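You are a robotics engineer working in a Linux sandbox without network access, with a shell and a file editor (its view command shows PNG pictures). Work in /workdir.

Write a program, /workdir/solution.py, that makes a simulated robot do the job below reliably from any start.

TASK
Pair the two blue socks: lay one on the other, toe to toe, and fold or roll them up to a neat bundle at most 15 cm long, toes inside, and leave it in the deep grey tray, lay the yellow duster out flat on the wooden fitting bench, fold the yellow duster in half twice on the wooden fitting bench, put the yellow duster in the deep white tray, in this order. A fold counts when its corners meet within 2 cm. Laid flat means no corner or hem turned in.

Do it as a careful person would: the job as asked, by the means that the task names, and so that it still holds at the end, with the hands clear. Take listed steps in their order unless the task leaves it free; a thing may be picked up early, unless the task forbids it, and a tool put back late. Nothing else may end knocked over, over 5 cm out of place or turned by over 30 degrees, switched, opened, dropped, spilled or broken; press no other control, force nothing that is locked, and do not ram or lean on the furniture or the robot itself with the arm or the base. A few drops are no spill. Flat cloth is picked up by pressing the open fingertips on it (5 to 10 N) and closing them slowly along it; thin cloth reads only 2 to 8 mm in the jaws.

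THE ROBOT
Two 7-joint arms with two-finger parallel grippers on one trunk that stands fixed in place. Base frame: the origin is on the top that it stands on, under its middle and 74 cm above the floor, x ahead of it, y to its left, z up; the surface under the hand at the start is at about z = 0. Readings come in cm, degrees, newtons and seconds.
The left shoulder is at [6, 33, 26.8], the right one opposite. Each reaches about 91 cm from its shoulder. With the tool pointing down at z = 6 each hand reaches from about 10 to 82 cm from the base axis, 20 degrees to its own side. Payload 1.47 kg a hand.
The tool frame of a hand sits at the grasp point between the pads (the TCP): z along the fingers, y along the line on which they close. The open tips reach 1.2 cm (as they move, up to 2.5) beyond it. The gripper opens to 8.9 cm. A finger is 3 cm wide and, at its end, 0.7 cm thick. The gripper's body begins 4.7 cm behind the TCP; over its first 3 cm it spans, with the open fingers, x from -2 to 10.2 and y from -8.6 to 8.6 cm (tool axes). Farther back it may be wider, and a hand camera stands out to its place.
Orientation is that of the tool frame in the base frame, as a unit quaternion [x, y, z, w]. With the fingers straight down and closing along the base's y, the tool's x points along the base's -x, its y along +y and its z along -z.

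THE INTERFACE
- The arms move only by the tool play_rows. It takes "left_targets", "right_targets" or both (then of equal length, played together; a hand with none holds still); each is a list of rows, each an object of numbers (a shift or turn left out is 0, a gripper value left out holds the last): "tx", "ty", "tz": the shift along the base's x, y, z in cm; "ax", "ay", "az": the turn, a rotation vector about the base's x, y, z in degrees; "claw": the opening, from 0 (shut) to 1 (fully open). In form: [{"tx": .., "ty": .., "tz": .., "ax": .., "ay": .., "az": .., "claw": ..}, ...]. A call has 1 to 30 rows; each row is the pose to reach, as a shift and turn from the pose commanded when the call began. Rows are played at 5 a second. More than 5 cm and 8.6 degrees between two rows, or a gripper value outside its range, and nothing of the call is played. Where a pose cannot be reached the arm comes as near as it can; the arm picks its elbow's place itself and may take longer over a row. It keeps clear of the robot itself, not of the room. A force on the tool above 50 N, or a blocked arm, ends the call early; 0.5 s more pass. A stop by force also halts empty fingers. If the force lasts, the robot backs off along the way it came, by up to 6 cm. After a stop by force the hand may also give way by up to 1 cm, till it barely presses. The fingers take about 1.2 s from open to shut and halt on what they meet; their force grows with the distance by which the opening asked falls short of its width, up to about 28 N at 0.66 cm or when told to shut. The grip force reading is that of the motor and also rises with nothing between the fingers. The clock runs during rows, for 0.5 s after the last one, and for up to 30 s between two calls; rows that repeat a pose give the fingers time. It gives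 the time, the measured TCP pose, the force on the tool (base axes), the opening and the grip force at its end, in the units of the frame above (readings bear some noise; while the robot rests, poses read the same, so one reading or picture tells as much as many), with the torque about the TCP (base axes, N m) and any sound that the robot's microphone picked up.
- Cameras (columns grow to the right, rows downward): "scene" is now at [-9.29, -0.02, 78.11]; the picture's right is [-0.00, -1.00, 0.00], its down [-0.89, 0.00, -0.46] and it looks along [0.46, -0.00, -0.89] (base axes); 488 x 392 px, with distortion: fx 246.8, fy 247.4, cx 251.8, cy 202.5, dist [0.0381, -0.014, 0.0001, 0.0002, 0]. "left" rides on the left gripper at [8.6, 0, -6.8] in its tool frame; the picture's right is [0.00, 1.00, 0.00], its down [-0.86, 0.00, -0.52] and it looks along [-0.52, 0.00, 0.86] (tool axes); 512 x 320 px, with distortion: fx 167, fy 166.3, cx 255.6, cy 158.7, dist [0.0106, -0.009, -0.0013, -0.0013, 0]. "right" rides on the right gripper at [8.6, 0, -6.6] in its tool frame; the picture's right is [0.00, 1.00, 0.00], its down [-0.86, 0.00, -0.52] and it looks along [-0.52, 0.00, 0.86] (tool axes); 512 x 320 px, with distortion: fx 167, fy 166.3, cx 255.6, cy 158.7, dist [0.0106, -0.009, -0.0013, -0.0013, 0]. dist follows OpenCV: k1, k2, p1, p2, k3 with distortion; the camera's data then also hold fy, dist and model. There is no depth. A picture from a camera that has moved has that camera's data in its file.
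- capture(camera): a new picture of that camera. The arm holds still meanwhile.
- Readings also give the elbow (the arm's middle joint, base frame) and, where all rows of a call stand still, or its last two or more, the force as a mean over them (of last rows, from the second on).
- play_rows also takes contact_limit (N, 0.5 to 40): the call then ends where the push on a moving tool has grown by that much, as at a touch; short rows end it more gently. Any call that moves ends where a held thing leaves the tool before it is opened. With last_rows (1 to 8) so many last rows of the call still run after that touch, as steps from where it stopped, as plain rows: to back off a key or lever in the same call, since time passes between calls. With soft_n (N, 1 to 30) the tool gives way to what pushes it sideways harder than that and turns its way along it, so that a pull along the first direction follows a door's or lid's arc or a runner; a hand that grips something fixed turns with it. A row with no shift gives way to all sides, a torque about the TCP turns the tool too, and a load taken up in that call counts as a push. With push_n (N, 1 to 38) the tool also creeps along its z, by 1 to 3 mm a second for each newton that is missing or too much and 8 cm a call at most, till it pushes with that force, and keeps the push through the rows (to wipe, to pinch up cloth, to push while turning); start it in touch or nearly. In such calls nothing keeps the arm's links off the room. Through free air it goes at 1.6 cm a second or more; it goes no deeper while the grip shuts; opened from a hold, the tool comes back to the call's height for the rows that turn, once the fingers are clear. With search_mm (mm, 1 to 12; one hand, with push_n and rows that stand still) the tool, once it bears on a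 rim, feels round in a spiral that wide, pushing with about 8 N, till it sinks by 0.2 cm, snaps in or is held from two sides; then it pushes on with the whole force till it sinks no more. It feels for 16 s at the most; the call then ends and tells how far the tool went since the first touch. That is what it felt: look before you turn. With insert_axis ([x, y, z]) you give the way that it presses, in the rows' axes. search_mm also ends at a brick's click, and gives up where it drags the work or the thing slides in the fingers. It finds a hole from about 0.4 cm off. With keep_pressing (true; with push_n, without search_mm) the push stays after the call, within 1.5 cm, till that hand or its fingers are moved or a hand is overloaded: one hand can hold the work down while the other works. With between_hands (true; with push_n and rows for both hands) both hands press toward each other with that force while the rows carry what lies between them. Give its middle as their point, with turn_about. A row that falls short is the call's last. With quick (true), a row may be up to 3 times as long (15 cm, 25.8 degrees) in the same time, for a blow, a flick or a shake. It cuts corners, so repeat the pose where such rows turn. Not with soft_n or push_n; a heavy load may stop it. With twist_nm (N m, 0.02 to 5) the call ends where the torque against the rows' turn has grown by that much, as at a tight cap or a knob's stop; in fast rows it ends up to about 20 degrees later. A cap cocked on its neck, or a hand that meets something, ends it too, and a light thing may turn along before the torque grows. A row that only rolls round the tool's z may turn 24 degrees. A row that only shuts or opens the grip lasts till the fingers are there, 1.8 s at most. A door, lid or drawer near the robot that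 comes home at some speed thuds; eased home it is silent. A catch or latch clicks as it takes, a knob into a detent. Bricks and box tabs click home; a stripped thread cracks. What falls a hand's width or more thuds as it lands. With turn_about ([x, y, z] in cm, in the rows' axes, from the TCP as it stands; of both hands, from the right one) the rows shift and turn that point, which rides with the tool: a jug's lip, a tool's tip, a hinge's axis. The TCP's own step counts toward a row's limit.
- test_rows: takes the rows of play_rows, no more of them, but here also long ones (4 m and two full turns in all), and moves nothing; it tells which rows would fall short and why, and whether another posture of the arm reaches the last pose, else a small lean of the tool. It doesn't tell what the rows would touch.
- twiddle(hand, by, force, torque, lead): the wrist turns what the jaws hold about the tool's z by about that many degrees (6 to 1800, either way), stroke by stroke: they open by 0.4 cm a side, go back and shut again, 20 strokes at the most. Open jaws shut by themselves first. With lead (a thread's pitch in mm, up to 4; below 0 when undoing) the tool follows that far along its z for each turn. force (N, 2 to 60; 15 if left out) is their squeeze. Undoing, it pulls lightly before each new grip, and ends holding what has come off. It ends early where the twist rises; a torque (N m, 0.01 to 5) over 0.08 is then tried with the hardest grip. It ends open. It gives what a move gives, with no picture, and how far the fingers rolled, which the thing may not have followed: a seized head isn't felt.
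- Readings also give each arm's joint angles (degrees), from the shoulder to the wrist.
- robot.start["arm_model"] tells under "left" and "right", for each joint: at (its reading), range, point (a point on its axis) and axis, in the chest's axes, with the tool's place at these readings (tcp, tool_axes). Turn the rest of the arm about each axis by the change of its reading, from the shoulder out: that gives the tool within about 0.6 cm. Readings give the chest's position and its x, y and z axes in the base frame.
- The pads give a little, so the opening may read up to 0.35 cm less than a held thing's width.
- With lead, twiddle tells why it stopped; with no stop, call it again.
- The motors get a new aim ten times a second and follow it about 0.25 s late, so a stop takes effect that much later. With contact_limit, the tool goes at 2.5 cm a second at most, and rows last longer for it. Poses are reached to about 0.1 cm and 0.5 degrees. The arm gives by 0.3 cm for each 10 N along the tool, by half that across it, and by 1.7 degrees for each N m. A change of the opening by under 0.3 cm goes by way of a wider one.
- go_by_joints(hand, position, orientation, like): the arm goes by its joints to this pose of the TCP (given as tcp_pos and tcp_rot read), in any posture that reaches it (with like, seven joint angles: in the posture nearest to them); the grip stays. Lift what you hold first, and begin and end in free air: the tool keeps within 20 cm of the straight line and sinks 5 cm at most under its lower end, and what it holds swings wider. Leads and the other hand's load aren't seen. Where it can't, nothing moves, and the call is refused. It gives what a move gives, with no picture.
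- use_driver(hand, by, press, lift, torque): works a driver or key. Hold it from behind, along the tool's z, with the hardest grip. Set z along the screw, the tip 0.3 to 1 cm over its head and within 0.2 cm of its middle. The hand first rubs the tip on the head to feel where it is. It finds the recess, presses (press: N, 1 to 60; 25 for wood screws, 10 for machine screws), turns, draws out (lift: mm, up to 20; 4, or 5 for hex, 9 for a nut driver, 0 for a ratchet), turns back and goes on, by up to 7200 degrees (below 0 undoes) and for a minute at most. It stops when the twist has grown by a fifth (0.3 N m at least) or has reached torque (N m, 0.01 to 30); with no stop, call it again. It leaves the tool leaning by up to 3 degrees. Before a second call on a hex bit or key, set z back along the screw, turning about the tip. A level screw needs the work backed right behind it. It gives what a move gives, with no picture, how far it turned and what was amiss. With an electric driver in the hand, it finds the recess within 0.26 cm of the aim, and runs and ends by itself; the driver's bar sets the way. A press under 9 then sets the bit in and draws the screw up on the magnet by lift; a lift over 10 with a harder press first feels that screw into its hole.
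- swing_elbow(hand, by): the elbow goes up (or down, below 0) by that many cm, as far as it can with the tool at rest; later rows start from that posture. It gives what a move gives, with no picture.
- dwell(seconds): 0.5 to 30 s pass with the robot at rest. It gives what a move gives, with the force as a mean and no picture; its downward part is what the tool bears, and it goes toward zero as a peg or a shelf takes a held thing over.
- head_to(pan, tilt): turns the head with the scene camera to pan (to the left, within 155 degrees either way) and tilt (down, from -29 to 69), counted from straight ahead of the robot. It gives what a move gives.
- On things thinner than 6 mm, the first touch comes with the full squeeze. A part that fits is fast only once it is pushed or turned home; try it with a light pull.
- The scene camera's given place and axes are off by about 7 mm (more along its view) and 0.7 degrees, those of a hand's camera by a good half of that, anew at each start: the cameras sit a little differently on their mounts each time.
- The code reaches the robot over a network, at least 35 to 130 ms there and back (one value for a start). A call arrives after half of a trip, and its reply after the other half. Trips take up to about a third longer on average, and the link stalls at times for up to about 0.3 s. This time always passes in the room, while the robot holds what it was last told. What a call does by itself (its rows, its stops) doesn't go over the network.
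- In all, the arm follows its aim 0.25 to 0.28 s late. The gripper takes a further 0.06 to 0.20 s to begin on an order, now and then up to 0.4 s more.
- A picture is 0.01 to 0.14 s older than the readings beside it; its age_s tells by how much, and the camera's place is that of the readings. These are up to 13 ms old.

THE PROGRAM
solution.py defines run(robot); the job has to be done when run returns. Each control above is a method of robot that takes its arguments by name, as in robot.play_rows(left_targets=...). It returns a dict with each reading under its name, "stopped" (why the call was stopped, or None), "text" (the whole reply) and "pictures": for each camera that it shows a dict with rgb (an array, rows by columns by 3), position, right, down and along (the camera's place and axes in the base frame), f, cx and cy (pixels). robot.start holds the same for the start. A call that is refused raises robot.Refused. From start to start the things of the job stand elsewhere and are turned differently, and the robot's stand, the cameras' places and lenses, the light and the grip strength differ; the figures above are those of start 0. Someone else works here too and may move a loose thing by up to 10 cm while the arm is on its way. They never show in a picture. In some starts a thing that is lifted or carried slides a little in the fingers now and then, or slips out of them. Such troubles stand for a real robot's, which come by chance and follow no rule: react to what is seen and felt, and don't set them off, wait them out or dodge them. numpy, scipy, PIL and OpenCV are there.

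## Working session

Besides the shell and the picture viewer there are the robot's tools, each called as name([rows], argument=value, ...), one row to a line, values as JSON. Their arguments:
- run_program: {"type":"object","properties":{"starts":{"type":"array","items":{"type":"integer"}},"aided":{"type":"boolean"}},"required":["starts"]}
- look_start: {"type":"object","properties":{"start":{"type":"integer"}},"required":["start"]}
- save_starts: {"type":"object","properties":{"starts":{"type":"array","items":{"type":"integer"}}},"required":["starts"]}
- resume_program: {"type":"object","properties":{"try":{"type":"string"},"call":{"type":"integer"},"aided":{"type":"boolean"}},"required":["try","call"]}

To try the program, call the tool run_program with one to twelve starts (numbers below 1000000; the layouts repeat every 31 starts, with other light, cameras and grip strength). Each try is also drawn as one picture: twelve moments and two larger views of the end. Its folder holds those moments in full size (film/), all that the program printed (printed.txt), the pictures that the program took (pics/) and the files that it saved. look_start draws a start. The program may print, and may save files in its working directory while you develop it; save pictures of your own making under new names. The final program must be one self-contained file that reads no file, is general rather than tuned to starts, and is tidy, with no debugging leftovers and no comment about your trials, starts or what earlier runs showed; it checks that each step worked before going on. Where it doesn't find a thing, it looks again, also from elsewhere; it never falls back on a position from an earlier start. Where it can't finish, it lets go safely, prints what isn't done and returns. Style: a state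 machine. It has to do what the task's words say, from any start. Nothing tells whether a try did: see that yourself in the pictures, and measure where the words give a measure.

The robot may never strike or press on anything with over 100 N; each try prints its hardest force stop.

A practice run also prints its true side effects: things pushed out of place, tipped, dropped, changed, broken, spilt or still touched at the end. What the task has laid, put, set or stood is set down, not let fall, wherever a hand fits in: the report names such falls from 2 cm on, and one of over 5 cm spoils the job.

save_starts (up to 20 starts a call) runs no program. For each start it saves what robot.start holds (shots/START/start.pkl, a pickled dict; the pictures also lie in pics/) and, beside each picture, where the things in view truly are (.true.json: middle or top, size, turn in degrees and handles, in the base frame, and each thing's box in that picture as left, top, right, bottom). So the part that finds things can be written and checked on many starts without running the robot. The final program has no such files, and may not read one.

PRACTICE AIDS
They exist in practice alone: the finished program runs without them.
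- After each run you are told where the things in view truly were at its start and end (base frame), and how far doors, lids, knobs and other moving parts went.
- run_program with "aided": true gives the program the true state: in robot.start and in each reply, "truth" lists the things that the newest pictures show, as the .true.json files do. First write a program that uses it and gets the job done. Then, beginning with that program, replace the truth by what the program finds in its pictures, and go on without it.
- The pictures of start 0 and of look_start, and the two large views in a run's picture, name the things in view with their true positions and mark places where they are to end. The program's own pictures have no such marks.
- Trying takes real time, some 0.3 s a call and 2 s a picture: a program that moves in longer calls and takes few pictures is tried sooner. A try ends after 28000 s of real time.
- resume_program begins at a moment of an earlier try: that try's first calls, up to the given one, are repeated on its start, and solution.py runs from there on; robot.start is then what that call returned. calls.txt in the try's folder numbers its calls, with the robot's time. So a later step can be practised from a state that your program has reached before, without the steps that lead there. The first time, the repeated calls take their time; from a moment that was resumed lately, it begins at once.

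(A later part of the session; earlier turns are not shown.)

```bash
cd /workdir; for v in src_v5 src_v6; do echo "== $v"; grep -n "HALVED =\|pace" $v/*.py | cut -c1-200; diff <(sed -n '/^def fold_path/,/^@data/p' $v/d_plans.py; sed -n '/def fold_over/,/def stow(/p;/def fold_in_quarter/,/def stow_d/p' $v/e_job.py; sed -n '/def touch/,/def pinch/p' $v/c_arms.py; sed -n '/^def by_finger/,$p' $v/a_geometry.py) <(sed -n '/^def fold_path/,/^@data/p' src/d_plans.py; sed -n '/def fold_over/,/def stow(/p;/def fold_in_quarter/,/def stow_d/p' src/e_job.py; sed -n '/def touch/,/def pinch/p' src/c_arms.py; sed -n '/^def by_finger/,$p' src/a_geometry.py) | grep '^<' | cut -c1-220; done; grep -h VAR runs/031_start*/log.txt | cut -c1-200;  grep -h VAR runs/030_start*/log.txt | cut -c1-150 | sort | uniq -c
```

```text
== src_v5
src_v5/a_geometry.py:142:        points += [(x, y, -4.7 - finger_length(opening)) for x in np.linspace(-2.0, 10.2, 6) for y in (-3.5, 0.0, 3.5)]
src_v5/b_vision.py:32:        """Evenly spaced points anticlockwise round a blob."""
src_v5/b_vision.py:40:        marks = np.linspace(0, run[-1], max(int(run[-1] / spacing), 8), endpoint=False)
src_v5/b_vision.py:278:        marks = np.linspace(-1, 1, 15) * max(box.size[0] / 2 - 5.0, 1.0)
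src_v5/c_arms.py:117:        return Pose.of_joints(hand, np.linspace(Arm(hand, start).joints, Arm(hand, goal).joints, SWEEP))
src_v5/c_arms.py:133:            bow = np.hypot(norm(poses.xy - np.linspace(*poses.xy[[0, -1]], SWEEP)), poses.z - np.linspace(*poses.z[[0, -1]], SWEEP))
src_v5/c_arms.py:194:        openings = [*np.linspace(now, opening, 2 + int(abs(opening - now) / 0.9)), *[opening] * rest]
src_v5/c_arms.py:221:        widths = [*np.linspace(flap.opening, flap.thickness, 2 + int((flap.opening - flap.thickness) / flap.pace)), *[flap.thickness] * 4]
src_v5/c_arms.py:241:        widths = [*np.linspace(now, opening, 2 + int((opening - now) / 0.6)), opening]
src_v5/d_plans.py:30:    pace: float = 0.5
src_v5/d_plans.py:42:HALVED = Flap(bite=6.0, top=1.5, press=0.35, thickness=1.1, short=6.3, height=2.4)
src_v5/d_plans.py:95:        rim = [(a, b) for a in np.linspace(-SIDE / 2 - RUN_UP / 2, SIDE / 2, 7) for b in np.linspace(-SIDE / 2, SIDE / 2, 7)]
src_v5/d_plans.py:242:    passing = np.min([room.off_obstacles(ends - way * length[:, None] * share) for share in np.linspace(0, 0.8, 9)], axis=0)
src_v5/d_plans.py:352:    along, across, angle, tilt = (v.ravel() for v in np.meshgrid(*(np.linspace(-1, 1, 5) * most for most in slack),
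< def plan_first_fold(room, corners):
<     """The best hem to carry over with both hands: the way that it goes, the grips and their goals."""
<     plans = []
<     for i, order in product(range(4), (1, -1)):
<         source = dict(zip(HANDS, (corners[i].xy, corners[(i + 1) % 4].xy)[::order]))
<         target = dict(zip(HANDS, (corners[i - 1].xy, corners[(i + 2) % 4].xy)[::order]))
<         hem, over = direction(source["left"] - source["right"]), direction(sum(target[hand] - source[hand] for hand in HANDS))
<         goals = {hand: target[hand] - over * FLAT.short - SIGN[hand] * hem * SIDE_IN for hand in HANDS}
<         for sides in product((-90, 90), repeat=2) if hem[1] > 0.2 else ():
<             grips = {hand: FLAT.grip(hand, source[hand] - SIGN[hand] * hem * SIDE_IN, over, side) for hand, side in zip(HANDS, sides)}
<             paths = {hand: fold_path(grips[hand], goals[hand], FLAT.height) for hand in HANDS}
<             score = pair_score(room, [grips] + [{hand: paths[hand][k] for hand in HANDS} for k in (2, -1)])
<             plans.append((score + 0.3 * hem[1], over, grips, goals))
<     return best(plans)[1:]
< 
< 
< def plan_flap(room, flap, edge, inward, place):
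<     """The best way to carry an edge over to a place: its score, the hand, the grip and the goal."""
<     plans, goal = [], place - direction(place - edge) * flap.short
<     for hand, side in product(HANDS, (-90, 90)):
<         grip = flap.grip(hand, edge, inward, side)
<         rims = room.off_rims(replace(grip, lean=inward * 8.0), flap.opening)
<         score = path_score(room, hand, grip, fold_path(grip, goal, flap.height, flap.lean)) + 10 * min(rims - RIM_ROOM, 0.0)
<         plans.append((score - abs(Arm(hand, grip).roll) / 300, hand, grip, goal))
<     return best(plans)
< 
< 
< def plan_drag(room, corner):
<     """The best way to pull the duster along by a corner, so that it opens and comes to lie where
<     both hands reach it: its score, the hand, the pinch and the pose at which the pull ends."""
<     ends = Grid((40.0, 10.0), 48.0, 4.0).points.reshape(-1, 2)
<     ends = ends[(room.free(ends) > 5.0) & (norm(ends - corner.xy) > 20.0)]
<     length, way = norm(ends - corner.xy), direction(ends - corner.xy)
<     tails = ends - 24.0 * way
<     leftward = way[:, 1:] > 0
<     reach = np.minimum(upright_margin(room, "left", np.where(leftward, ends, tails), way),
<                        upright_margin(room, "right", np.where(leftward, tails, ends), way))
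<     lying = np.min([room.free(ends - way * back) - width for back, width in ((0, 6), (8, 10), (16, 14), (24, 14))], axis=0)
<     passing = np.min([room.off_obstacles(ends - way * length[:, None] * share) for share in np.linspace(0, 0.8, 9)], axis=0)
<     score = (np.minimum(reach, 4.0) + 0.6 * np.minimum(lying, 0.0) + 0.3 * np.minimum(passing - 12.0, 0.0)
<              - 1.5 * (way @ corner.inward) + 2 * np.abs(way[:, 1]) - np.abs(length - 38.0) / 12)
<     plans = []
<     for hand in HANDS:
<         for leg, side in ((45, 1), (45, -1), (-45, 1), (-45, -1)):
<             grip = unwound(hand, corner_grip(corner, turned(corner.inward, leg), side))
<             end = Pose(ends, 1.0, grip.turn + wrap(heading(-way) - heading(corner.inward)))
<             margins = [room.leaning(hand, replace(end, z=z), alone=True)[1] for z in (1.0, CLEAR)]
<             total = score + 8 * (min(room.margin(hand, grip, alone=True), room.off_rims(grip, CORNER_JAWS), 0.5) + np.minimum(np.min(margins, axis=0), 0.5))
<             plans.append((total.max() - abs(Arm(hand, grip).roll) / 300, hand, grip, end.at(total.argmax())))
<     return best(plans)
< 
< 
< # --------------------------------------------------------------------------------------------
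< # Plans for the socks and the trays
< # --------------------------------------------------------------------------------------------
< 
< TOE_GRIP = (3.9, 2.7)       # back from the toe and toward the sole: the sock hangs straight from there
< TOE_JAWS = 3.0
< TOE_SHRINK = 0.6            # by which the pinch leaves a toe shorter
< TOES_SHORT = 6.0            # how far short of the cuffs the toes are laid
< TOES_ASIDE = 2.0            # and how far toward the heels' side
< 
< 
< def hanging_path(grip, rise, place, lay):
<     """Peels a sock off the bench along one heading, and lays it down along another with its held end at a place."""
<     up = [(1, 4, 5), (9, 12, 15), (22, 25, 30), (32, 37, 45)]
<     down = [(35, 37, 45), (35, 35.5, 45), (20, 21.5, 35), (7, 8.5, 25), (0, 1.2, 20)]
<     return [Pose(start.xy + unit(way) * along, z, start.turn, unit(way) * lean)
<             for start, way, steps in ((grip, rise, up), (place, lay, down)) for along, z, lean in steps]
< 
< 
<     def fold_over(self, name, flap, edge, inward, place):
<         """Carries the layers at an edge over to a place."""
<         _, hand, grip, goal = plan_flap(self.room, flap, edge, inward, place)
<     def stow(self, name, flap, inward, tray_name, way_in):
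<         shape = self.shapes[0]
<         over, aside = unit(wrap(shape.box.angle, heading(self.second), 180.0)), self.folds[0] * HALVED.aside
<         self.folds.append(over)
<         self.fold_over("duster", HALVED, shape.end(-over) + aside, over, shape.end(over) + aside)
<     def pinch(self, grips, top):
== src_v6
src_v6/a_geometry.py:142:        points += [(x, y, -4.7 - finger_length(opening)) for x in np.linspace(-2.0, 10.2, 6) for y in (-3.5, 0.0, 3.5)]
src_v6/b_vision.py:32:        """Evenly spaced points anticlockwise round a blob."""
src_v6/b_vision.py:40:        marks = np.linspace(0, run[-1], max(int(run[-1] / spacing), 8), endpoint=False)
src_v6/b_vision.py:278:        marks = np.linspace(-1, 1, 15) * max(box.size[0] / 2 - 5.0, 1.0)
src_v6/c_arms.py:117:        return Pose.of_joints(hand, np.linspace(Arm(hand, start).joints, Arm(hand, goal).joints, SWEEP))
src_v6/c_arms.py:133:            bow = np.hypot(norm(poses.xy - np.linspace(*poses.xy[[0, -1]], SWEEP)), poses.z - np.linspace(*poses.z[[0, -1]], SWEEP))
src_v6/c_arms.py:194:        openings = [*np.linspace(now, opening, 2 + int(abs(opening - now) / 0.9)), *[opening] * rest]
src_v6/c_arms.py:221:        widths = [*np.linspace(flap.opening, flap.thickness, 2 + int((flap.opening - flap.thickness) / flap.pace)), *[flap.thickness] * 4]
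src_v6/c_arms.py:241:        widths = [*np.linspace(now, opening, 2 + int((opening - now) / 0.6)), opening]
src_v6/d_plans.py:30:    pace: float = 0.5
src_v6/d_plans.py:42:HALVED = Flap(bite=6.5, top=1.5, press=0.45, thickness=1.1, short=7.0, height=2.4, sink=0.3, aside=-1.0, pace=0.4)
src_v6/d_plans.py:95:        rim = [(a, b) for a in np.linspace(-SIDE / 2 - RUN_UP / 2, SIDE / 2, 7) for b in np.linspace(-SIDE / 2, SIDE / 2, 7)]
src_v6/d_plans.py:242:    passing = np.min([room.off_obstacles(ends - way * length[:, None] * share) for share in np.linspace(0, 0.8, 9)], axis=0)
src_v6/d_plans.py:352:    along, across, angle, tilt = (v.ravel() for v in np.meshgrid(*(np.linspace(-1, 1, 5) * most for most in slack),
< def plan_first_fold(room, corners):
<     """The best hem to carry over with both hands: the way that it goes, the grips and their goals."""
<     plans = []
<     for i, order in product(range(4), (1, -1)):
<         source = dict(zip(HANDS, (corners[i].xy, corners[(i + 1) % 4].xy)[::order]))
<         target = dict(zip(HANDS, (corners[i - 1].xy, corners[(i + 2) % 4].xy)[::order]))
<         hem, over = direction(source["left"] - source["right"]), direction(sum(target[hand] - source[hand] for hand in HANDS))
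<         goals = {hand: target[hand] - over * FLAT.short - SIGN[hand] * hem * SIDE_IN for hand in HANDS}
<         for sides in product((-90, 90), repeat=2) if hem[1] > 0.2 else ():
<             grips = {hand: FLAT.grip(hand, source[hand] - SIGN[hand] * hem * SIDE_IN, over, side) for hand, side in zip(HANDS, sides)}
<             paths = {hand: fold_path(grips[hand], goals[hand], FLAT.height) for hand in HANDS}
<             score = pair_score(room, [grips] + [{hand: paths[hand][k] for hand in HANDS} for k in (2, -1)])
<             plans.append((score + 0.3 * hem[1], over, grips, goals))
<     return best(plans)[1:]
< 
< 
< def plan_flap(room, flap, edge, inward, place):
<     """The best way to carry an edge over to a place: its score, the hand, the grip and the goal."""
<     plans, goal = [], place - direction(place - edge) * flap.short
<     for hand, side in product(HANDS, (-90, 90)):
<         grip = flap.grip(hand, edge, inward, side)
<         rims = room.off_rims(replace(grip, lean=inward * 8.0), flap.opening)
<         score = path_score(room, hand, grip, fold_path(grip, goal, flap.height, flap.lean)) + 10 * min(rims - RIM_ROOM, 0.0)
<         plans.append((score - abs(Arm(hand, grip).roll) / 300, hand, grip, goal))
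<     return best(plans)
< 
< 
< def plan_drag(room, corner):
<     """The best way to pull the duster along by a corner, so that it opens and comes to lie where
<     both hands reach it: its score, the hand, the pinch and the pose at which the pull ends."""
<     ends = Grid((40.0, 10.0), 48.0, 4.0).points.reshape(-1, 2)
<     ends = ends[(room.free(ends) > 5.0) & (norm(ends - corner.xy) > 20.0)]
<     length, way = norm(ends - corner.xy), direction(ends - corner.xy)
<     tails = ends - 24.0 * way
<     leftward = way[:, 1:] > 0
<     reach = np.minimum(upright_margin(room, "left", np.where(leftward, ends, tails), way),
<                        upright_margin(room, "right", np.where(leftward, tails, ends), way))
<     lying = np.min([room.free(ends - way * back) - width for back, width in ((0, 6), (8, 10), (16, 14), (24, 14))], axis=0)
<     passing = np.min([room.off_obstacles(ends - way * length[:, None] * share) for share in np.linspace(0, 0.8, 9)], axis=0)
<     score = (np.minimum(reach, 4.0) + 0.6 * np.minimum(lying, 0.0) + 0.3 * np.minimum(passing - 12.0, 0.0)
<              - 1.5 * (way @ corner.inward) + 2 * np.abs(way[:, 1]) - np.abs(length - 38.0) / 12)
<     plans = []
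<     for hand in HANDS:
<         for leg, side in ((45, 1), (45, -1), (-45, 1), (-45, -1)):
<             grip = unwound(hand, corner_grip(corner, turned(corner.inward, leg), side))
<             end = Pose(ends, 1.0, grip.turn + wrap(heading(-way) - heading(corner.inward)))
<             margins = [room.leaning(hand, replace(end, z=z), alone=True)[1] for z in (1.0, CLEAR)]
<             total = score + 8 * (min(room.margin(hand, grip, alone=True), room.off_rims(grip, CORNER_JAWS), 0.5) + np.minimum(np.min(margins, axis=0), 0.5))
<             plans.append((total.max() - abs(Arm(hand, grip).roll) / 300, hand, grip, end.at(total.argmax())))
<     return best(plans)
< 
< 
< # --------------------------------------------------------------------------------------------
< # Plans for the socks and the trays
< # --------------------------------------------------------------------------------------------
< 
< TOE_GRIP = (3.9, 2.7)       # back from the toe and toward the sole: the sock hangs straight from there
< TOE_JAWS = 3.0
< TOE_SHRINK = 0.6            # by which the pinch leaves a toe shorter
< TOES_SHORT = 6.0            # how far short of the cuffs the toes are laid
< TOES_ASIDE = 2.0            # and how far toward the heels' side
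< 
< 
< def hanging_path(grip, rise, place, lay):
<     """Peels a sock off the bench along one heading, and lays it down along another with its held end at a place."""
<     up = [(1, 4, 5), (9, 12, 15), (22, 25, 30), (32, 37, 45)]
<     down = [(35, 37, 45), (35, 35.5, 45), (20, 21.5, 35), (7, 8.5, 25), (0, 1.2, 20)]
<     return [Pose(start.xy + unit(way) * along, z, start.turn, unit(way) * lean)
<             for start, way, steps in ((grip, rise, up), (place, lay, down)) for along, z, lean in steps]
< 
< 
<     def fold_over(self, name, flap, edge, inward, place):
<         """Carries the layers at an edge over to a place."""
<         _, hand, grip, goal = plan_flap(self.room, flap, edge, inward, place)
<     def stow(self, name, flap, inward, tray_name, way_in):
<         shape = self.shapes[0]
<         over, aside = unit(wrap(shape.box.angle, heading(self.second), 180.0)), self.folds[0] * HALVED.aside
<         self.folds.append(over)
<         self.fold_over("duster", HALVED, shape.end(-over) + aside, over, shape.end(over) + aside)
VAR {'HALVED': {'aside': -1}}
VAR {'HALVED': {'aside': -1}}
VAR {'HALVED': {'aside': -1}}
VAR {'HALVED': {'aside': 1.5}}
VAR {'HALVED': {'aside': 1.5}}
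VAR {'HALVED': {'aside': 1.5}}
VAR {'HALVED': {'aside': 3.5}}
VAR {'HALVED': {'aside': 3.5}}
VAR {'HALVED': {'aside': 3.5}}
VAR {'HALVED': {'aside': 3.5}}
```

```bash
cd /workdir; wc -l src/*; cat src/d_plans.py
```

```text
   538 src/a_geometry.py
   373 src/b_vision.py
   303 src/c_arms.py
   416 src/d_plans.py
   423 src/e_job.py
    22 src/z_run.py
  2075 total


# --------------------------------------------------------------------------------------------
# Plans for the duster
# --------------------------------------------------------------------------------------------

SIDE = 30.0                 # room to allow for the laid-out duster
RUN_UP = 5.0                # how far its hem is dragged when it is laid
HANG = 30.0                 # height at which it is held up
CORNER_JAWS = 4.0           # opening for a pinch at a corner
OVERHANG = 0.5              # how far outside a hem the outer finger starts
SIDE_IN = 1.2               # how far from the hem beside it a corner is pinched
SKEW = 1.15                 # by which the first fold is laid askew, since the outer layer needs more length in the second
SPRING_BACK = 0.7           # by which the first fold falls short when its crease runs along the duster's longer side
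SWERVE = np.array([-0.3, 0.5])      # aim of the second fold, onward and toward the hems, when its crease does
GATHER_JAWS, GATHER_PRESS = 8.8, 0.6        # for the ridge by which the folded duster is carried
GATHER_OFF = 1.0            # how far from its middle toward its loose corners that is pinched
SCOOP_ROOM = 5.2            # how far a hem has to be from a tray to be taken
RIM_ROOM = 0.5              # how far the gripper is to stay from a tray's walls


@dataclass
class Flap:
    """How layers of cloth are taken by their edge and let go again."""
    bite: float             # from the edge to the finger that presses on them
    top: float              # the most that they may stand over the bench
    press: float            # how far they are pressed down
    thickness: float        # in the shut jaws
    short: float = 0.0      # how far short of the edge's place the jaws stop
    height: float = 2.0     # of the fingertips when they let go
    lean: float = 0.0       # of the fingers then, back toward the crease
    jaws: float = 4.0       # the opening that lets go
    sink: float = 0.3       # by which the finger outside them is lower than the place where they were felt

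    @property
    def opening(self):
        return self.bite + OVERHANG

    def grip(self, hand, edge, inward, side):
        return unwound(hand, Pose(edge + inward * (self.bite - OVERHANG) / 2, 0.0, heading(inward) + side))


FLAT = Flap(bite=4.5, top=1.0, press=0.3, thickness=0.6, short=4.25, height=1.8, jaws=4.5)
HALVED = Flap(bite=6.5, top=1.5, press=0.45, thickness=1.1, short=6.6, height=2.4)
TOES = Flap(bite=4.0, top=1.8, press=0.3, thickness=0.6, short=4.0, height=2.0, lean=30.0)
HEELS = Flap(bite=5.5, top=3.0, press=0.35, thickness=1.0, short=3.5, height=3.0, lean=20.0, sink=0.35)
BUNDLE = Flap(bite=8.0, top=4.0, press=0.5, thickness=1.8, height=2.2, sink=0.5)


def corner_grip(corner, toward, turn_side):
    """The pinch at a corner that closes across the hem which leads most nearly toward a heading."""
    hem = max((turned(corner.inward, a) for a in (-45, 45)), key=lambda leg: leg @ toward)
    close = np.sqrt(2) * corner.inward - hem
    return Pose(corner.xy + close * (CORNER_JAWS / 2 - OVERHANG) + hem * SIDE_IN, 0.0, heading(hem * turn_side))


def path_score(room, hand, grip, path):
    """How well one arm can pinch and then follow a path: zero at best."""
    return 3 * min(room.margin(hand, grip, alone=True) - 1.0, 0.0) + room.ease_of({hand: grip}, {hand: path})


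def upright_margin(room, hand, xy, axis):
    """The margin for pinching at points with the camera one way or the other along an axis."""
    return np.max([room.margin(hand, unwound(hand, Pose(xy, 0.0, heading(axis * side)))) for side in (-1, 1)], axis=0)


def carry_margin(room, hand, xy, z, axis):
    """The same for carrying, where the hand may lean at a small cost."""
    leans = [room.leaning(hand, unwound(hand, Pose(xy, z, heading(axis * side)))) for side in (-1, 1)]
    return np.max([np.minimum(margin, 1.0) - norm(lean) / 60 for lean, margin in leans], axis=0)


def pair_score(room, stages):
    """How well both arms can take the poses of a two-handed move. The first poses are pinches."""
    scores = []
    for number, poses in enumerate(stages):
        if number == 0:
            scores += [3 * np.minimum(room.margin(hand, pose), 1.0) - 3 for hand, pose in poses.items()]
        else:
            leans = {hand: room.leaning(hand, pose) for hand, pose in poses.items()}
            scores += [3 * np.minimum(margin, 0.0) - norm(lean) / 30 for lean, margin in leans.values()]
            poses = {hand: replace(pose, lean=leans[hand][0]) for hand, pose in poses.items()}
        scores.append(np.minimum(room.apart(poses) - 3.0, 0.0))
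    return np.min(np.broadcast_arrays(*scores), axis=0)


class Sites:
    """Places where both hands can lay the duster out and fold it, with a score for each."""

    def __init__(self, room, keep=500):
        x, y, angle = (v.ravel() for v in np.meshgrid(np.arange(10.0, 75.0, 2.0), np.arange(-45.0, 60.0, 2.0), np.arange(0.0, 360.0, 7.5)))
        centre, ahead = np.stack([x, y], -1), unit(angle)
        across = left_of(ahead) * np.sign(ahead[:, :1])
        use = (across[:, 1] > 0.45) & (room.free(centre) > SIDE / 2)
        centre, ahead, across = centre[use], ahead[use], across[use]
        rim = [(a, b) for a in np.linspace(-SIDE / 2 - RUN_UP / 2, SIDE / 2, 7) for b in np.linspace(-SIDE / 2, SIDE / 2, 7)]
        clear = np.min([room.free(centre + ahead * a + across * b) for a, b in rim], axis=0)
        use = clear > 1.0
        centre, ahead, across, clear = centre[use], ahead[use], across[use], clear[use]

        def both(margin, along, *z):
            return np.min([margin(room, hand, centre + ahead * along + across * SIGN[hand] * (SIDE / 2 - SIDE_IN), *z, across)
                           for hand in HANDS], axis=0)

        def scoop_room(end):
            first, second = ([room.off_trays(centre + (ahead * along + across * side) * SIDE / 2) for side in (-aside, aside)]
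                             for along, aside in ((end, 0.9), (-end / 2, 1.0)))
            return np.minimum(np.min(first, axis=0), np.max(second, axis=0)) - SCOOP_ROOM

        pinch = [both(upright_margin, end * (SIDE / 2 - 1.5)) for end in (1, -1)]
        reach = [both(carry_margin, end * (SIDE / 2 - 2.0), 1.0) for end in (1, -1)]
        lay = np.minimum(both(carry_margin, -SIDE / 2 - RUN_UP, HANG), reach[0])
        fold = np.maximum(np.min([pinch[0], reach[1], scoop_room(1)], axis=0), np.min([pinch[1], reach[0], scoop_room(-1)], axis=0))
        score = (3 * lay + 3 * np.minimum(fold, 1.0) + np.clip(pinch, -3.0, 2.5).sum(axis=0) / 2
                 + 0.7 * np.minimum(clear, 6.0) + 2 * across[:, 1])
        best = np.concatenate([np.nonzero(way)[0][np.argsort(-score[way])[:keep // 2]] for way in (ahead[:, 0] > 0, ahead[:, 0] <= 0)])
        self.centre, self.ahead, self.across = centre[best], ahead[best], across[best]
        self.score = score[best] - score.max(initial=-np.inf)


@dataclass
class Spread:
    """How to take the duster by two corners and lay it out."""
    grips: dict
    turns: dict
    centre: np.ndarray
    ahead: np.ndarray
    across: np.ndarray
    height: float = HANG    # at which it is carried there

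    def held(self, along, z, gap):
        return {hand: Pose(self.centre + self.ahead * along + self.across * SIGN[hand] * gap / 2, z, self.turns[hand]) for hand in HANDS}

    def hanging(self, gap):
        return self.held(-SIDE / 2 - RUN_UP, HANG, gap)

    def carry(self, grips):
        """The paths from the pinches to where the duster hangs."""
        hem = grips["left"].xy - grips["right"].xy
        gap, swing = norm(hem) - 1.0, wrap(heading(self.across) - heading(hem))
        hang, paths = self.hanging(gap), {hand: [] for hand in HANDS}
        for share, z in ((0.0, 3.0), (0.4, min(self.height, HANG - 5.0)), (0.7, self.height), (1.0, self.height), (1.0, HANG)):
            poses = {hand: grips[hand].toward(hang[hand], share) for hand in HANDS}
            middle = (poses["left"].xy + poses["right"].xy) / 2
            for hand in HANDS:
                paths[hand].append(Pose(middle + unit(heading(hem) + share * swing) * SIGN[hand] * gap / 2, z, poses[hand].turn))
        return paths

    def lay(self, gap):
        """The paths that trail the hanging duster onto the bench."""
        start, end = -SIDE / 2 - RUN_UP, SIDE / 2 - 1.5
        steps = ((start + 3.0, HANG - 4.5), (end - 17.0, 17.0), (end - 3.0, 3.5), (end, 0.9))
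        return {hand: [self.held(along, z, gap)[hand] for along, z in steps] for hand in HANDS}

    def ease(self, room):
        carry, lay, taut = self.carry(self.grips), self.lay(SIDE - 3.0), self.hanging(SIDE - 1.0)
        return room.ease_of(self.grips, {hand: [*carry[hand], taut[hand], *lay[hand]] for hand in HANDS}) - (HANG - self.height) / 10


def spreads(room, sites, corners):
    """The most promising ways to lay the duster out by the corner for each hand, each as its rough
    score, the part of it that does not depend on the arms' reach, and the plan."""
    hem = direction(corners["left"].xy - corners["right"].xy)
    swing = wrap(heading(sites.across) - heading(hem))
    body = np.sign(cross(hem, corners["left"].inward + corners["right"].inward))
    flipped = body * cross(sites.across, sites.ahead) > 0
    for sides in ((-1, -1), (1, -1), (1, 1), (-1, 1)):
        grips = {hand: unwound(hand, corner_grip(corners[hand], -SIGN[hand] * hem, side)) for hand, side in zip(HANDS, sides)}
        pinch = pair_score(room, [grips])
        if pinch < -4:
            continue
        turns = {hand: wrap(heading(sites.across), grips[hand].turn + swing, 180.0) for hand in HANDS}
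        ways = Spread(grips, turns, sites.centre, sites.ahead, sites.across)
        hang = ways.hanging(norm(grips["left"].xy - grips["right"].xy) - 1.0)
        halfway = {hand: replace(grips[hand].toward(hang[hand], 0.4), z=CLEAR) for hand in HANDS}
        merit = (pinch + sites.score + 10 * corners["left"].quality() * corners["right"].quality()
                 - 4.0 * flipped - np.abs(swing) / 90 - norm(hang["left"].xy - grips["left"].xy) / 60)
        score = merit + 2 * pair_score(room, [grips, halfway, hang, ways.held(SIDE / 2 - 1.5, 1.0, SIDE - 2 * SIDE_IN)])
        for i in np.argsort(-score)[:4]:
            yield score[i], merit[i], Spread(grips, {hand: turns[hand][i] for hand in HANDS}, sites.centre[i], sites.ahead[i], sites.across[i])


def plan_spread(room, sites, corners):
    """The best way to lay the duster out by two corners that seem to share a hem; None if there is none."""
    ways = []
    for left, right in permutations([corner for corner in corners if corner.quality() > 0.2], 2):
        hem = left.xy - right.xy
        skew = max(abs(wrap(heading(left.inward) - heading(-hem))), abs(wrap(heading(right.inward) - heading(hem))))
        same_side = cross(hem, left.inward) * cross(hem, right.inward) > 0
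        if 19 < norm(hem) < 33 and direction(hem)[1] > 0.1 and same_side and skew < 100:
            ways += spreads(room, sites, {"left": left, "right": right})
    plans = []
    for _, merit, plan in sorted(ways, key=lambda way: -way[0])[:8]:
        for height in (HANG, 22.0, 15.0):
            ease = replace(plan, height=height).ease(room)
            if ease > -3.5 and merit > -9.0:
                plans.append((merit + 2 * ease, replace(plan, height=height)))
                break
    return best(plans)[1] if plans else None


def fold_path(grip, goal, end_height, end_lean=0.0):
    """The arc along which a pinched hem is carried over to a goal."""
    way = goal - grip.xy
    return [Pose(grip.xy + way * share, max(rise * norm(way), end_height + lift), grip.turn,
                 grip.lean * (1 - share) - direction(way) * end_lean * share)
            for share, rise, lift in ((0.03, 0.0, 1.5), (0.25, 0.28, 0.0), (0.5, 0.38, 0.0), (0.75, 0.28, 0.0), (0.95, 0.0, 2.0), (1.0, 0.0, 0.0))]


@dataclass
class Halving:
    """How both hands carry a hem over, and which way the second fold is to go after that."""
    over: np.ndarray
    second: np.ndarray
    grips: dict
    goals: dict
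    targets: dict           # the corners on which the hem is to land
    half: Box


def plan_halving(room, corners):
    """The best way to make the first fold, with its score."""
    plans = []
    for i, order in product(range(4), (1, -1)):
        sources = dict(zip(HANDS, (corners[i].xy, corners[(i + 1) % 4].xy)[::order]))
        targets = dict(zip(HANDS, (corners[i - 1].xy, corners[(i + 2) % 4].xy)[::order]))
        hem, way = sources["left"] - sources["right"], sum(targets[hand] - sources[hand] for hand in HANDS) / 2
        over, inside = direction(way), {hand: -SIGN[hand] * direction(hem) * SIDE_IN for hand in HANDS}
        if direction(hem)[1] < 0.2:
            continue
        half = Box(sum(targets.values()) / 2 - way / 4, heading(hem), np.array([norm(hem), norm(way) / 2]))
        onward, second = best((plan_flap(room, HALVED, half.centre - along / 2, direction(along), half.centre + along / 2)[0], direction(along))
                              for along in (hem, -hem))
        short = FLAT.short - SPRING_BACK * (norm(hem) > norm(way))
        goals = {hand: targets[hand] + inside[hand] - over * short + second * SKEW for hand in HANDS}
        for sides in product((-90, 90), repeat=2):
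            grips = {hand: FLAT.grip(hand, sources[hand] + inside[hand], over, side) for hand, side in zip(HANDS, sides)}
            paths = {hand: fold_path(grips[hand], goals[hand], FLAT.height) for hand in HANDS}
            rims = min(room.off_rims(grip, FLAT.opening) for grip in grips.values())
            score = pair_score(room, [grips] + [{hand: paths[hand][k] for hand in HANDS} for k in (2, -1)])
            plans.append((score + onward + 10 * min(rims - RIM_ROOM, 0.0), Halving(over, second, grips, goals, targets, half)))
    return best(plans)


def plan_flap(room, flap, edge, inward, place):
    """The best way to carry an edge over to a place: its score, the hand, the grip and the goal."""
    plans, goal = [], place - direction(place - edge) * flap.short
    for hand, side in product(HANDS, (-90, 90)):
        grip = flap.grip(hand, edge, inward, side)
        rims = room.off_rims(replace(grip, lean=inward * 8.0), flap.opening)
        score = path_score(room, hand, grip, fold_path(grip, goal, flap.height, flap.lean)) + 10 * min(rims - RIM_ROOM, 0.0)
        plans.append((score - abs(grip.roll(hand)) / 300, hand, grip, goal))
    return best(plans)


def plan_drag(room, corner):
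    """The best way to pull the duster along by a corner, so that it opens and comes to lie where
    both hands reach it: its score, the hand, the pinch and the pose at which the pull ends."""
    ends = Grid((40.0, 10.0), 48.0, 4.0).points.reshape(-1, 2)
    ends = ends[(room.free(ends) > 5.0) & (norm(ends - corner.xy) > 20.0)]
    length, way = norm(ends - corner.xy), direction(ends - corner.xy)
    tails = ends - 24.0 * way
    leftward = way[:, 1:] > 0
    reach = np.minimum(upright_margin(room, "left", np.where(leftward, ends, tails), way),
                       upright_margin(room, "right", np.where(leftward, tails, ends), way))
    lying = np.min([room.free(ends - way * back) - width for back, width in ((0, 6), (8, 10), (16, 14), (24, 14))], axis=0)
    passing = np.min([room.off_obstacles(ends - way * length[:, None] * share) for share in np.linspace(0, 0.8, 9)], axis=0)
    score = (np.minimum(reach, 4.0) + 0.6 * np.minimum(lying, 0.0) + 0.3 * np.minimum(passing - 12.0, 0.0)
             - 1.5 * (way @ corner.inward) + 2 * np.abs(way[:, 1]) - np.abs(length - 38.0) / 12)
    plans = []
    for hand in HANDS:
        for leg, side in ((45, 1), (45, -1), (-45, 1), (-45, -1)):
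            grip = unwound(hand, corner_grip(corner, turned(corner.inward, leg), side))
            end = Pose(ends, 1.0, grip.turn + wrap(heading(-way) - heading(corner.inward)))
            margins = [room.leaning(hand, replace(end, z=z), alone=True)[1] for z in (1.0, CLEAR)]
            total = score + 8 * (min(room.margin(hand, grip, alone=True), room.off_rims(grip, CORNER_JAWS), 0.5) + np.minimum(np.min(margins, axis=0), 0.5))
            plans.append((total.max() - abs(grip.roll(hand)) / 300, hand, grip, end.at(total.argmax())))
    return best(plans)


# --------------------------------------------------------------------------------------------
# Plans for the socks and the trays
# --------------------------------------------------------------------------------------------

TOE_GRIP = (3.9, 2.7)       # back from the toe and toward the sole: the sock hangs straight from there
TOE_JAWS = 3.0
TOE_SHRINK = 0.6            # by which the pinch leaves a toe shorter
TOES_SHORT = 6.0            # how far short of the cuffs the toes are laid
TOES_ASIDE = 2.0            # and how far toward the heels' side


def hanging_path(grip, rise, place, lay):
    """Peels a sock off the bench along one heading, and lays it down along another with its held end at a place."""
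    up = [(1, 4, 5), (9, 12, 15), (22, 25, 30), (32, 37, 45)]
    down = [(35, 37, 45), (35, 35.5, 45), (20, 21.5, 35), (7, 8.5, 25), (0, 1.2, 20)]
    return [Pose(start.xy + unit(way) * along, z, start.turn, unit(way) * lean)
            for start, way, steps in ((grip, rise, up), (place, lay, down)) for along, z, lean in steps]


@dataclass
class Stack:
    """How one hand lays the upper sock on the lower."""
    hand: str
    grip: Pose
    upper: Sock
    lower: Sock

    def path(self, grip):
        upper, lower = self.upper, self.lower
        place = Pose(lower.on_foot(*TOE_GRIP) + lower.foot * TOE_SHRINK, 0.0, grip.turn + wrap(heading(lower.chord) - heading(upper.chord)))
        return hanging_path(grip, heading(upper.chord), place, heading(lower.chord))

    def cramped(self, room):
        """The socks whose toes lie too near a tray, each with the hand's lean there and the other sock."""
        ends = ((self.lower, 20.0, self.upper), (self.upper, 0.0, self.lower))
        return [(sock, lean, other) for sock, lean, other in ends if toe_room(room, sock, lean) < RIM_ROOM]


def plan_stack(room, socks):
    """The best way to lay one sock on the other."""
    plans = []
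    for hand, side, (upper, lower) in product(HANDS, (-90, 90), (socks, socks[::-1])):
        plan = Stack(hand, unwound(hand, Pose(upper.on_foot(*TOE_GRIP), 0.0, heading(upper.chord) + side)), upper, lower)
        score = path_score(room, hand, plan.grip, plan.path(plan.grip)) + min(room.free(lower.shape.outline).min(), 6.0) / 2
        plans.append((score - abs(plan.grip.roll(hand)) / 300, plan))
    return best(plans)[1]


def plan_lay_out(room, end, inward, sock):
    """The best way to take a sock by an end and lay it out where it lay before: the hand, the pinch and the path."""
    plans = []
    for hand, side in product(HANDS, (-90, 90)):
        grip = unwound(hand, Pose(end + inward * 2.5, 0.0, heading(inward) + side))
        place = Pose(sock.on_foot(*TOE_GRIP), 0.0, grip.turn + wrap(heading(sock.chord) - heading(inward)))
        path = hanging_path(grip, heading(inward), place, heading(sock.chord))
        plans.append((path_score(room, hand, grip, path) + 10 * min(room.off_rims(grip, TOE_JAWS), 0.0), hand, grip, path))
    return best(plans)[1:]


def toe_room(room, sock, lean, shift=np.zeros(2)):
    """How far the gripper is from the trays when it holds a sock's toe on the bench."""
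    return room.off_rims(Pose(sock.on_foot(*TOE_GRIP) + shift, 0.0, heading(sock.chord) + 90, sock.chord * lean), TOE_JAWS)


def plan_draw(room, sock, lean, other):
    """The best way to draw a sock along by its cuff till its toe has room: the hand, the pinch and the shift."""
    shifts = (np.arange(2.0, 12.0)[:, None, None] * unit(heading(sock.chord) + np.arange(-30.0, 31.0, 5.0))).reshape(-1, 2)
    outlines = sock.shape.outline[::5] + shifts[:, None]
    score = (5 * np.minimum(toe_room(room, sock, lean, shifts - 0.5 * direction(shifts)), RIM_ROOM + 0.2) - norm(shifts) / 5
             + np.minimum(room.free(outlines).min(axis=1), 0.5) - np.abs(cross(sock.chord, shifts)) / 3
             + 2 * np.minimum(other.shape.distance(outlines).min(axis=1), 0.8))
    plans = []
    for hand in HANDS:
        xy = sock.cuff - sock.leg * 2.5
        grip = room.within_reach(hand, Pose(xy, 0.0, heading(xy - SHOULDER[hand][:2])))
        total = score + 3 * np.minimum(room.leaning(hand, grip.shifted(shifts, 1.0), alone=True)[1], 0.0) + path_score(room, hand, grip, [grip])
        plans.append((total.max(), hand, grip, shifts[total.argmax()]))
    return best(plans)[1:]


def lay_path(place, inward, hanging):
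    """Lowers what hangs from the jaws and draws it back, so that it comes to lie along inward from a place."""
    return [replace(place, xy=place.xy + inward * ahead, z=place.z + up)
            for ahead, up in ((hanging - 1.0, max(hanging + 2.0, 8.0)), (hanging - 1.5, hanging - 1.5), (0.4 * hanging, 0.55 * hanging), (0.0, 0.0))]


def plan_place(room, hand, tray, flap, size, side):
    """The best way to lay something that is held by an edge square in a tray: its score, the pose
    at which it is let go, and the way that it lies from there. size is its length and width."""
    slack = np.maximum((TRAY_SIDE - size) / 2 - 2.0, 0.0)
    along, across, angle, tilt = (v.ravel() for v in np.meshgrid(*(np.linspace(-1, 1, 5) * most for most in slack),
                                                                 tray.angle + np.arange(4) * 90.0, np.arange(-20.0, 21.0, 5.0)))
    inward, turn = unit(angle), angle + side
    xy = tray.centre + inward * (along + flap.bite - (size[0] + flap.thickness) / 2)[:, None] + left_of(inward) * across[:, None]
    poses = unwound(hand, Pose(xy, flap.height, turn, unit(turn) * tilt[:, None]))
    margin = np.min([room.margin(hand, pose, alone=True) for pose in lay_path(poses, inward, size[0] - flap.bite)], axis=0)
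    rims = room.off_rims(poses.shifted(-inward * (flap.jaws - flap.thickness) / 2), flap.jaws)
    score = (3 * np.minimum(margin - 0.5, 0.0) + 5 * np.minimum(rims - RIM_ROOM, 0.0) - np.abs(tilt) / 10 - np.hypot(along, across) / 3
             - np.abs(poses.roll(hand)) / 300)
    return score.max(), poses.at(score.argmax()), inward[score.argmax()]


def plan_stow(room, flap, edge, inward, size, tray):
    """The best way to take something by an edge to a tray: its score, the hand, the grip and the camera's side."""
    plans = []
    for hand, side in product(HANDS, (-90, 90)):
        grip = flap.grip(hand, edge, inward, side)
        rims = room.off_rims(replace(grip, lean=inward * 12.0), flap.opening)
        score = (path_score(room, hand, grip, [grip.shifted(up=CLEAR)]) + 10 * min(rims - RIM_ROOM, 0.0)
                 + plan_place(room, hand, tray, flap, size, side)[0])
        plans.append((score - abs(grip.roll(hand)) / 300, hand, grip, side))
    return best(plans)


def plan_transfer(room, xy, ridge, tray):
    """The best way to pinch up a ridge along a square's diagonal and to set it down in line with a tray: the hand and its two poses."""
    side, angle, tilt = (v.ravel() for v in np.meshgrid((0.0, 180.0), tray.angle + 45.0 + np.arange(4) * 90.0, np.arange(-20.0, 21.0, 5.0)))
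    plans = []
    for hand in HANDS:
        ends = [unwound(hand, Pose(spot, 1.0, way + side, unit(way + side) * tilt[:, None]))
                for spot, way in ((xy, heading(ridge)), (tray.centre + unit(angle) * GATHER_OFF, angle))]
        score = -np.abs(tilt) / 5
        for poses in ends:
            margin = np.minimum(room.margin(hand, poses, alone=True), room.leaning(hand, poses.shifted(up=CLEAR), alone=True)[1])
            score += (3 * np.minimum(margin - 0.5, 0.0) + 5 * np.minimum(room.off_rims(poses, GATHER_JAWS) - RIM_ROOM, 0.0)
                      - np.abs(poses.roll(hand)) / 300)
        plans.append((score.max(), hand, *(poses.at(score.argmax()) for poses in ends)))
    return best(plans)[1:]


def plan_rest(room, hand, near, z):
    """The pose at a height over the clear place near a point on which a hand can best set cloth down."""
    xy = Grid(near, 60.0, 3.0).points.reshape(-1, 2)
    poses = Pose(xy, 1.0, heading(xy - SHOULDER[hand][:2]))
    margin = np.minimum(room.margin(hand, poses, alone=True), room.leaning(hand, replace(poses, z=z), alone=True)[1])
    return replace(poses.at(np.argmax(np.minimum(room.free(xy), 14.0) + 5 * np.minimum(margin, 0.5) - norm(xy - near) / 10)), z=z)
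```

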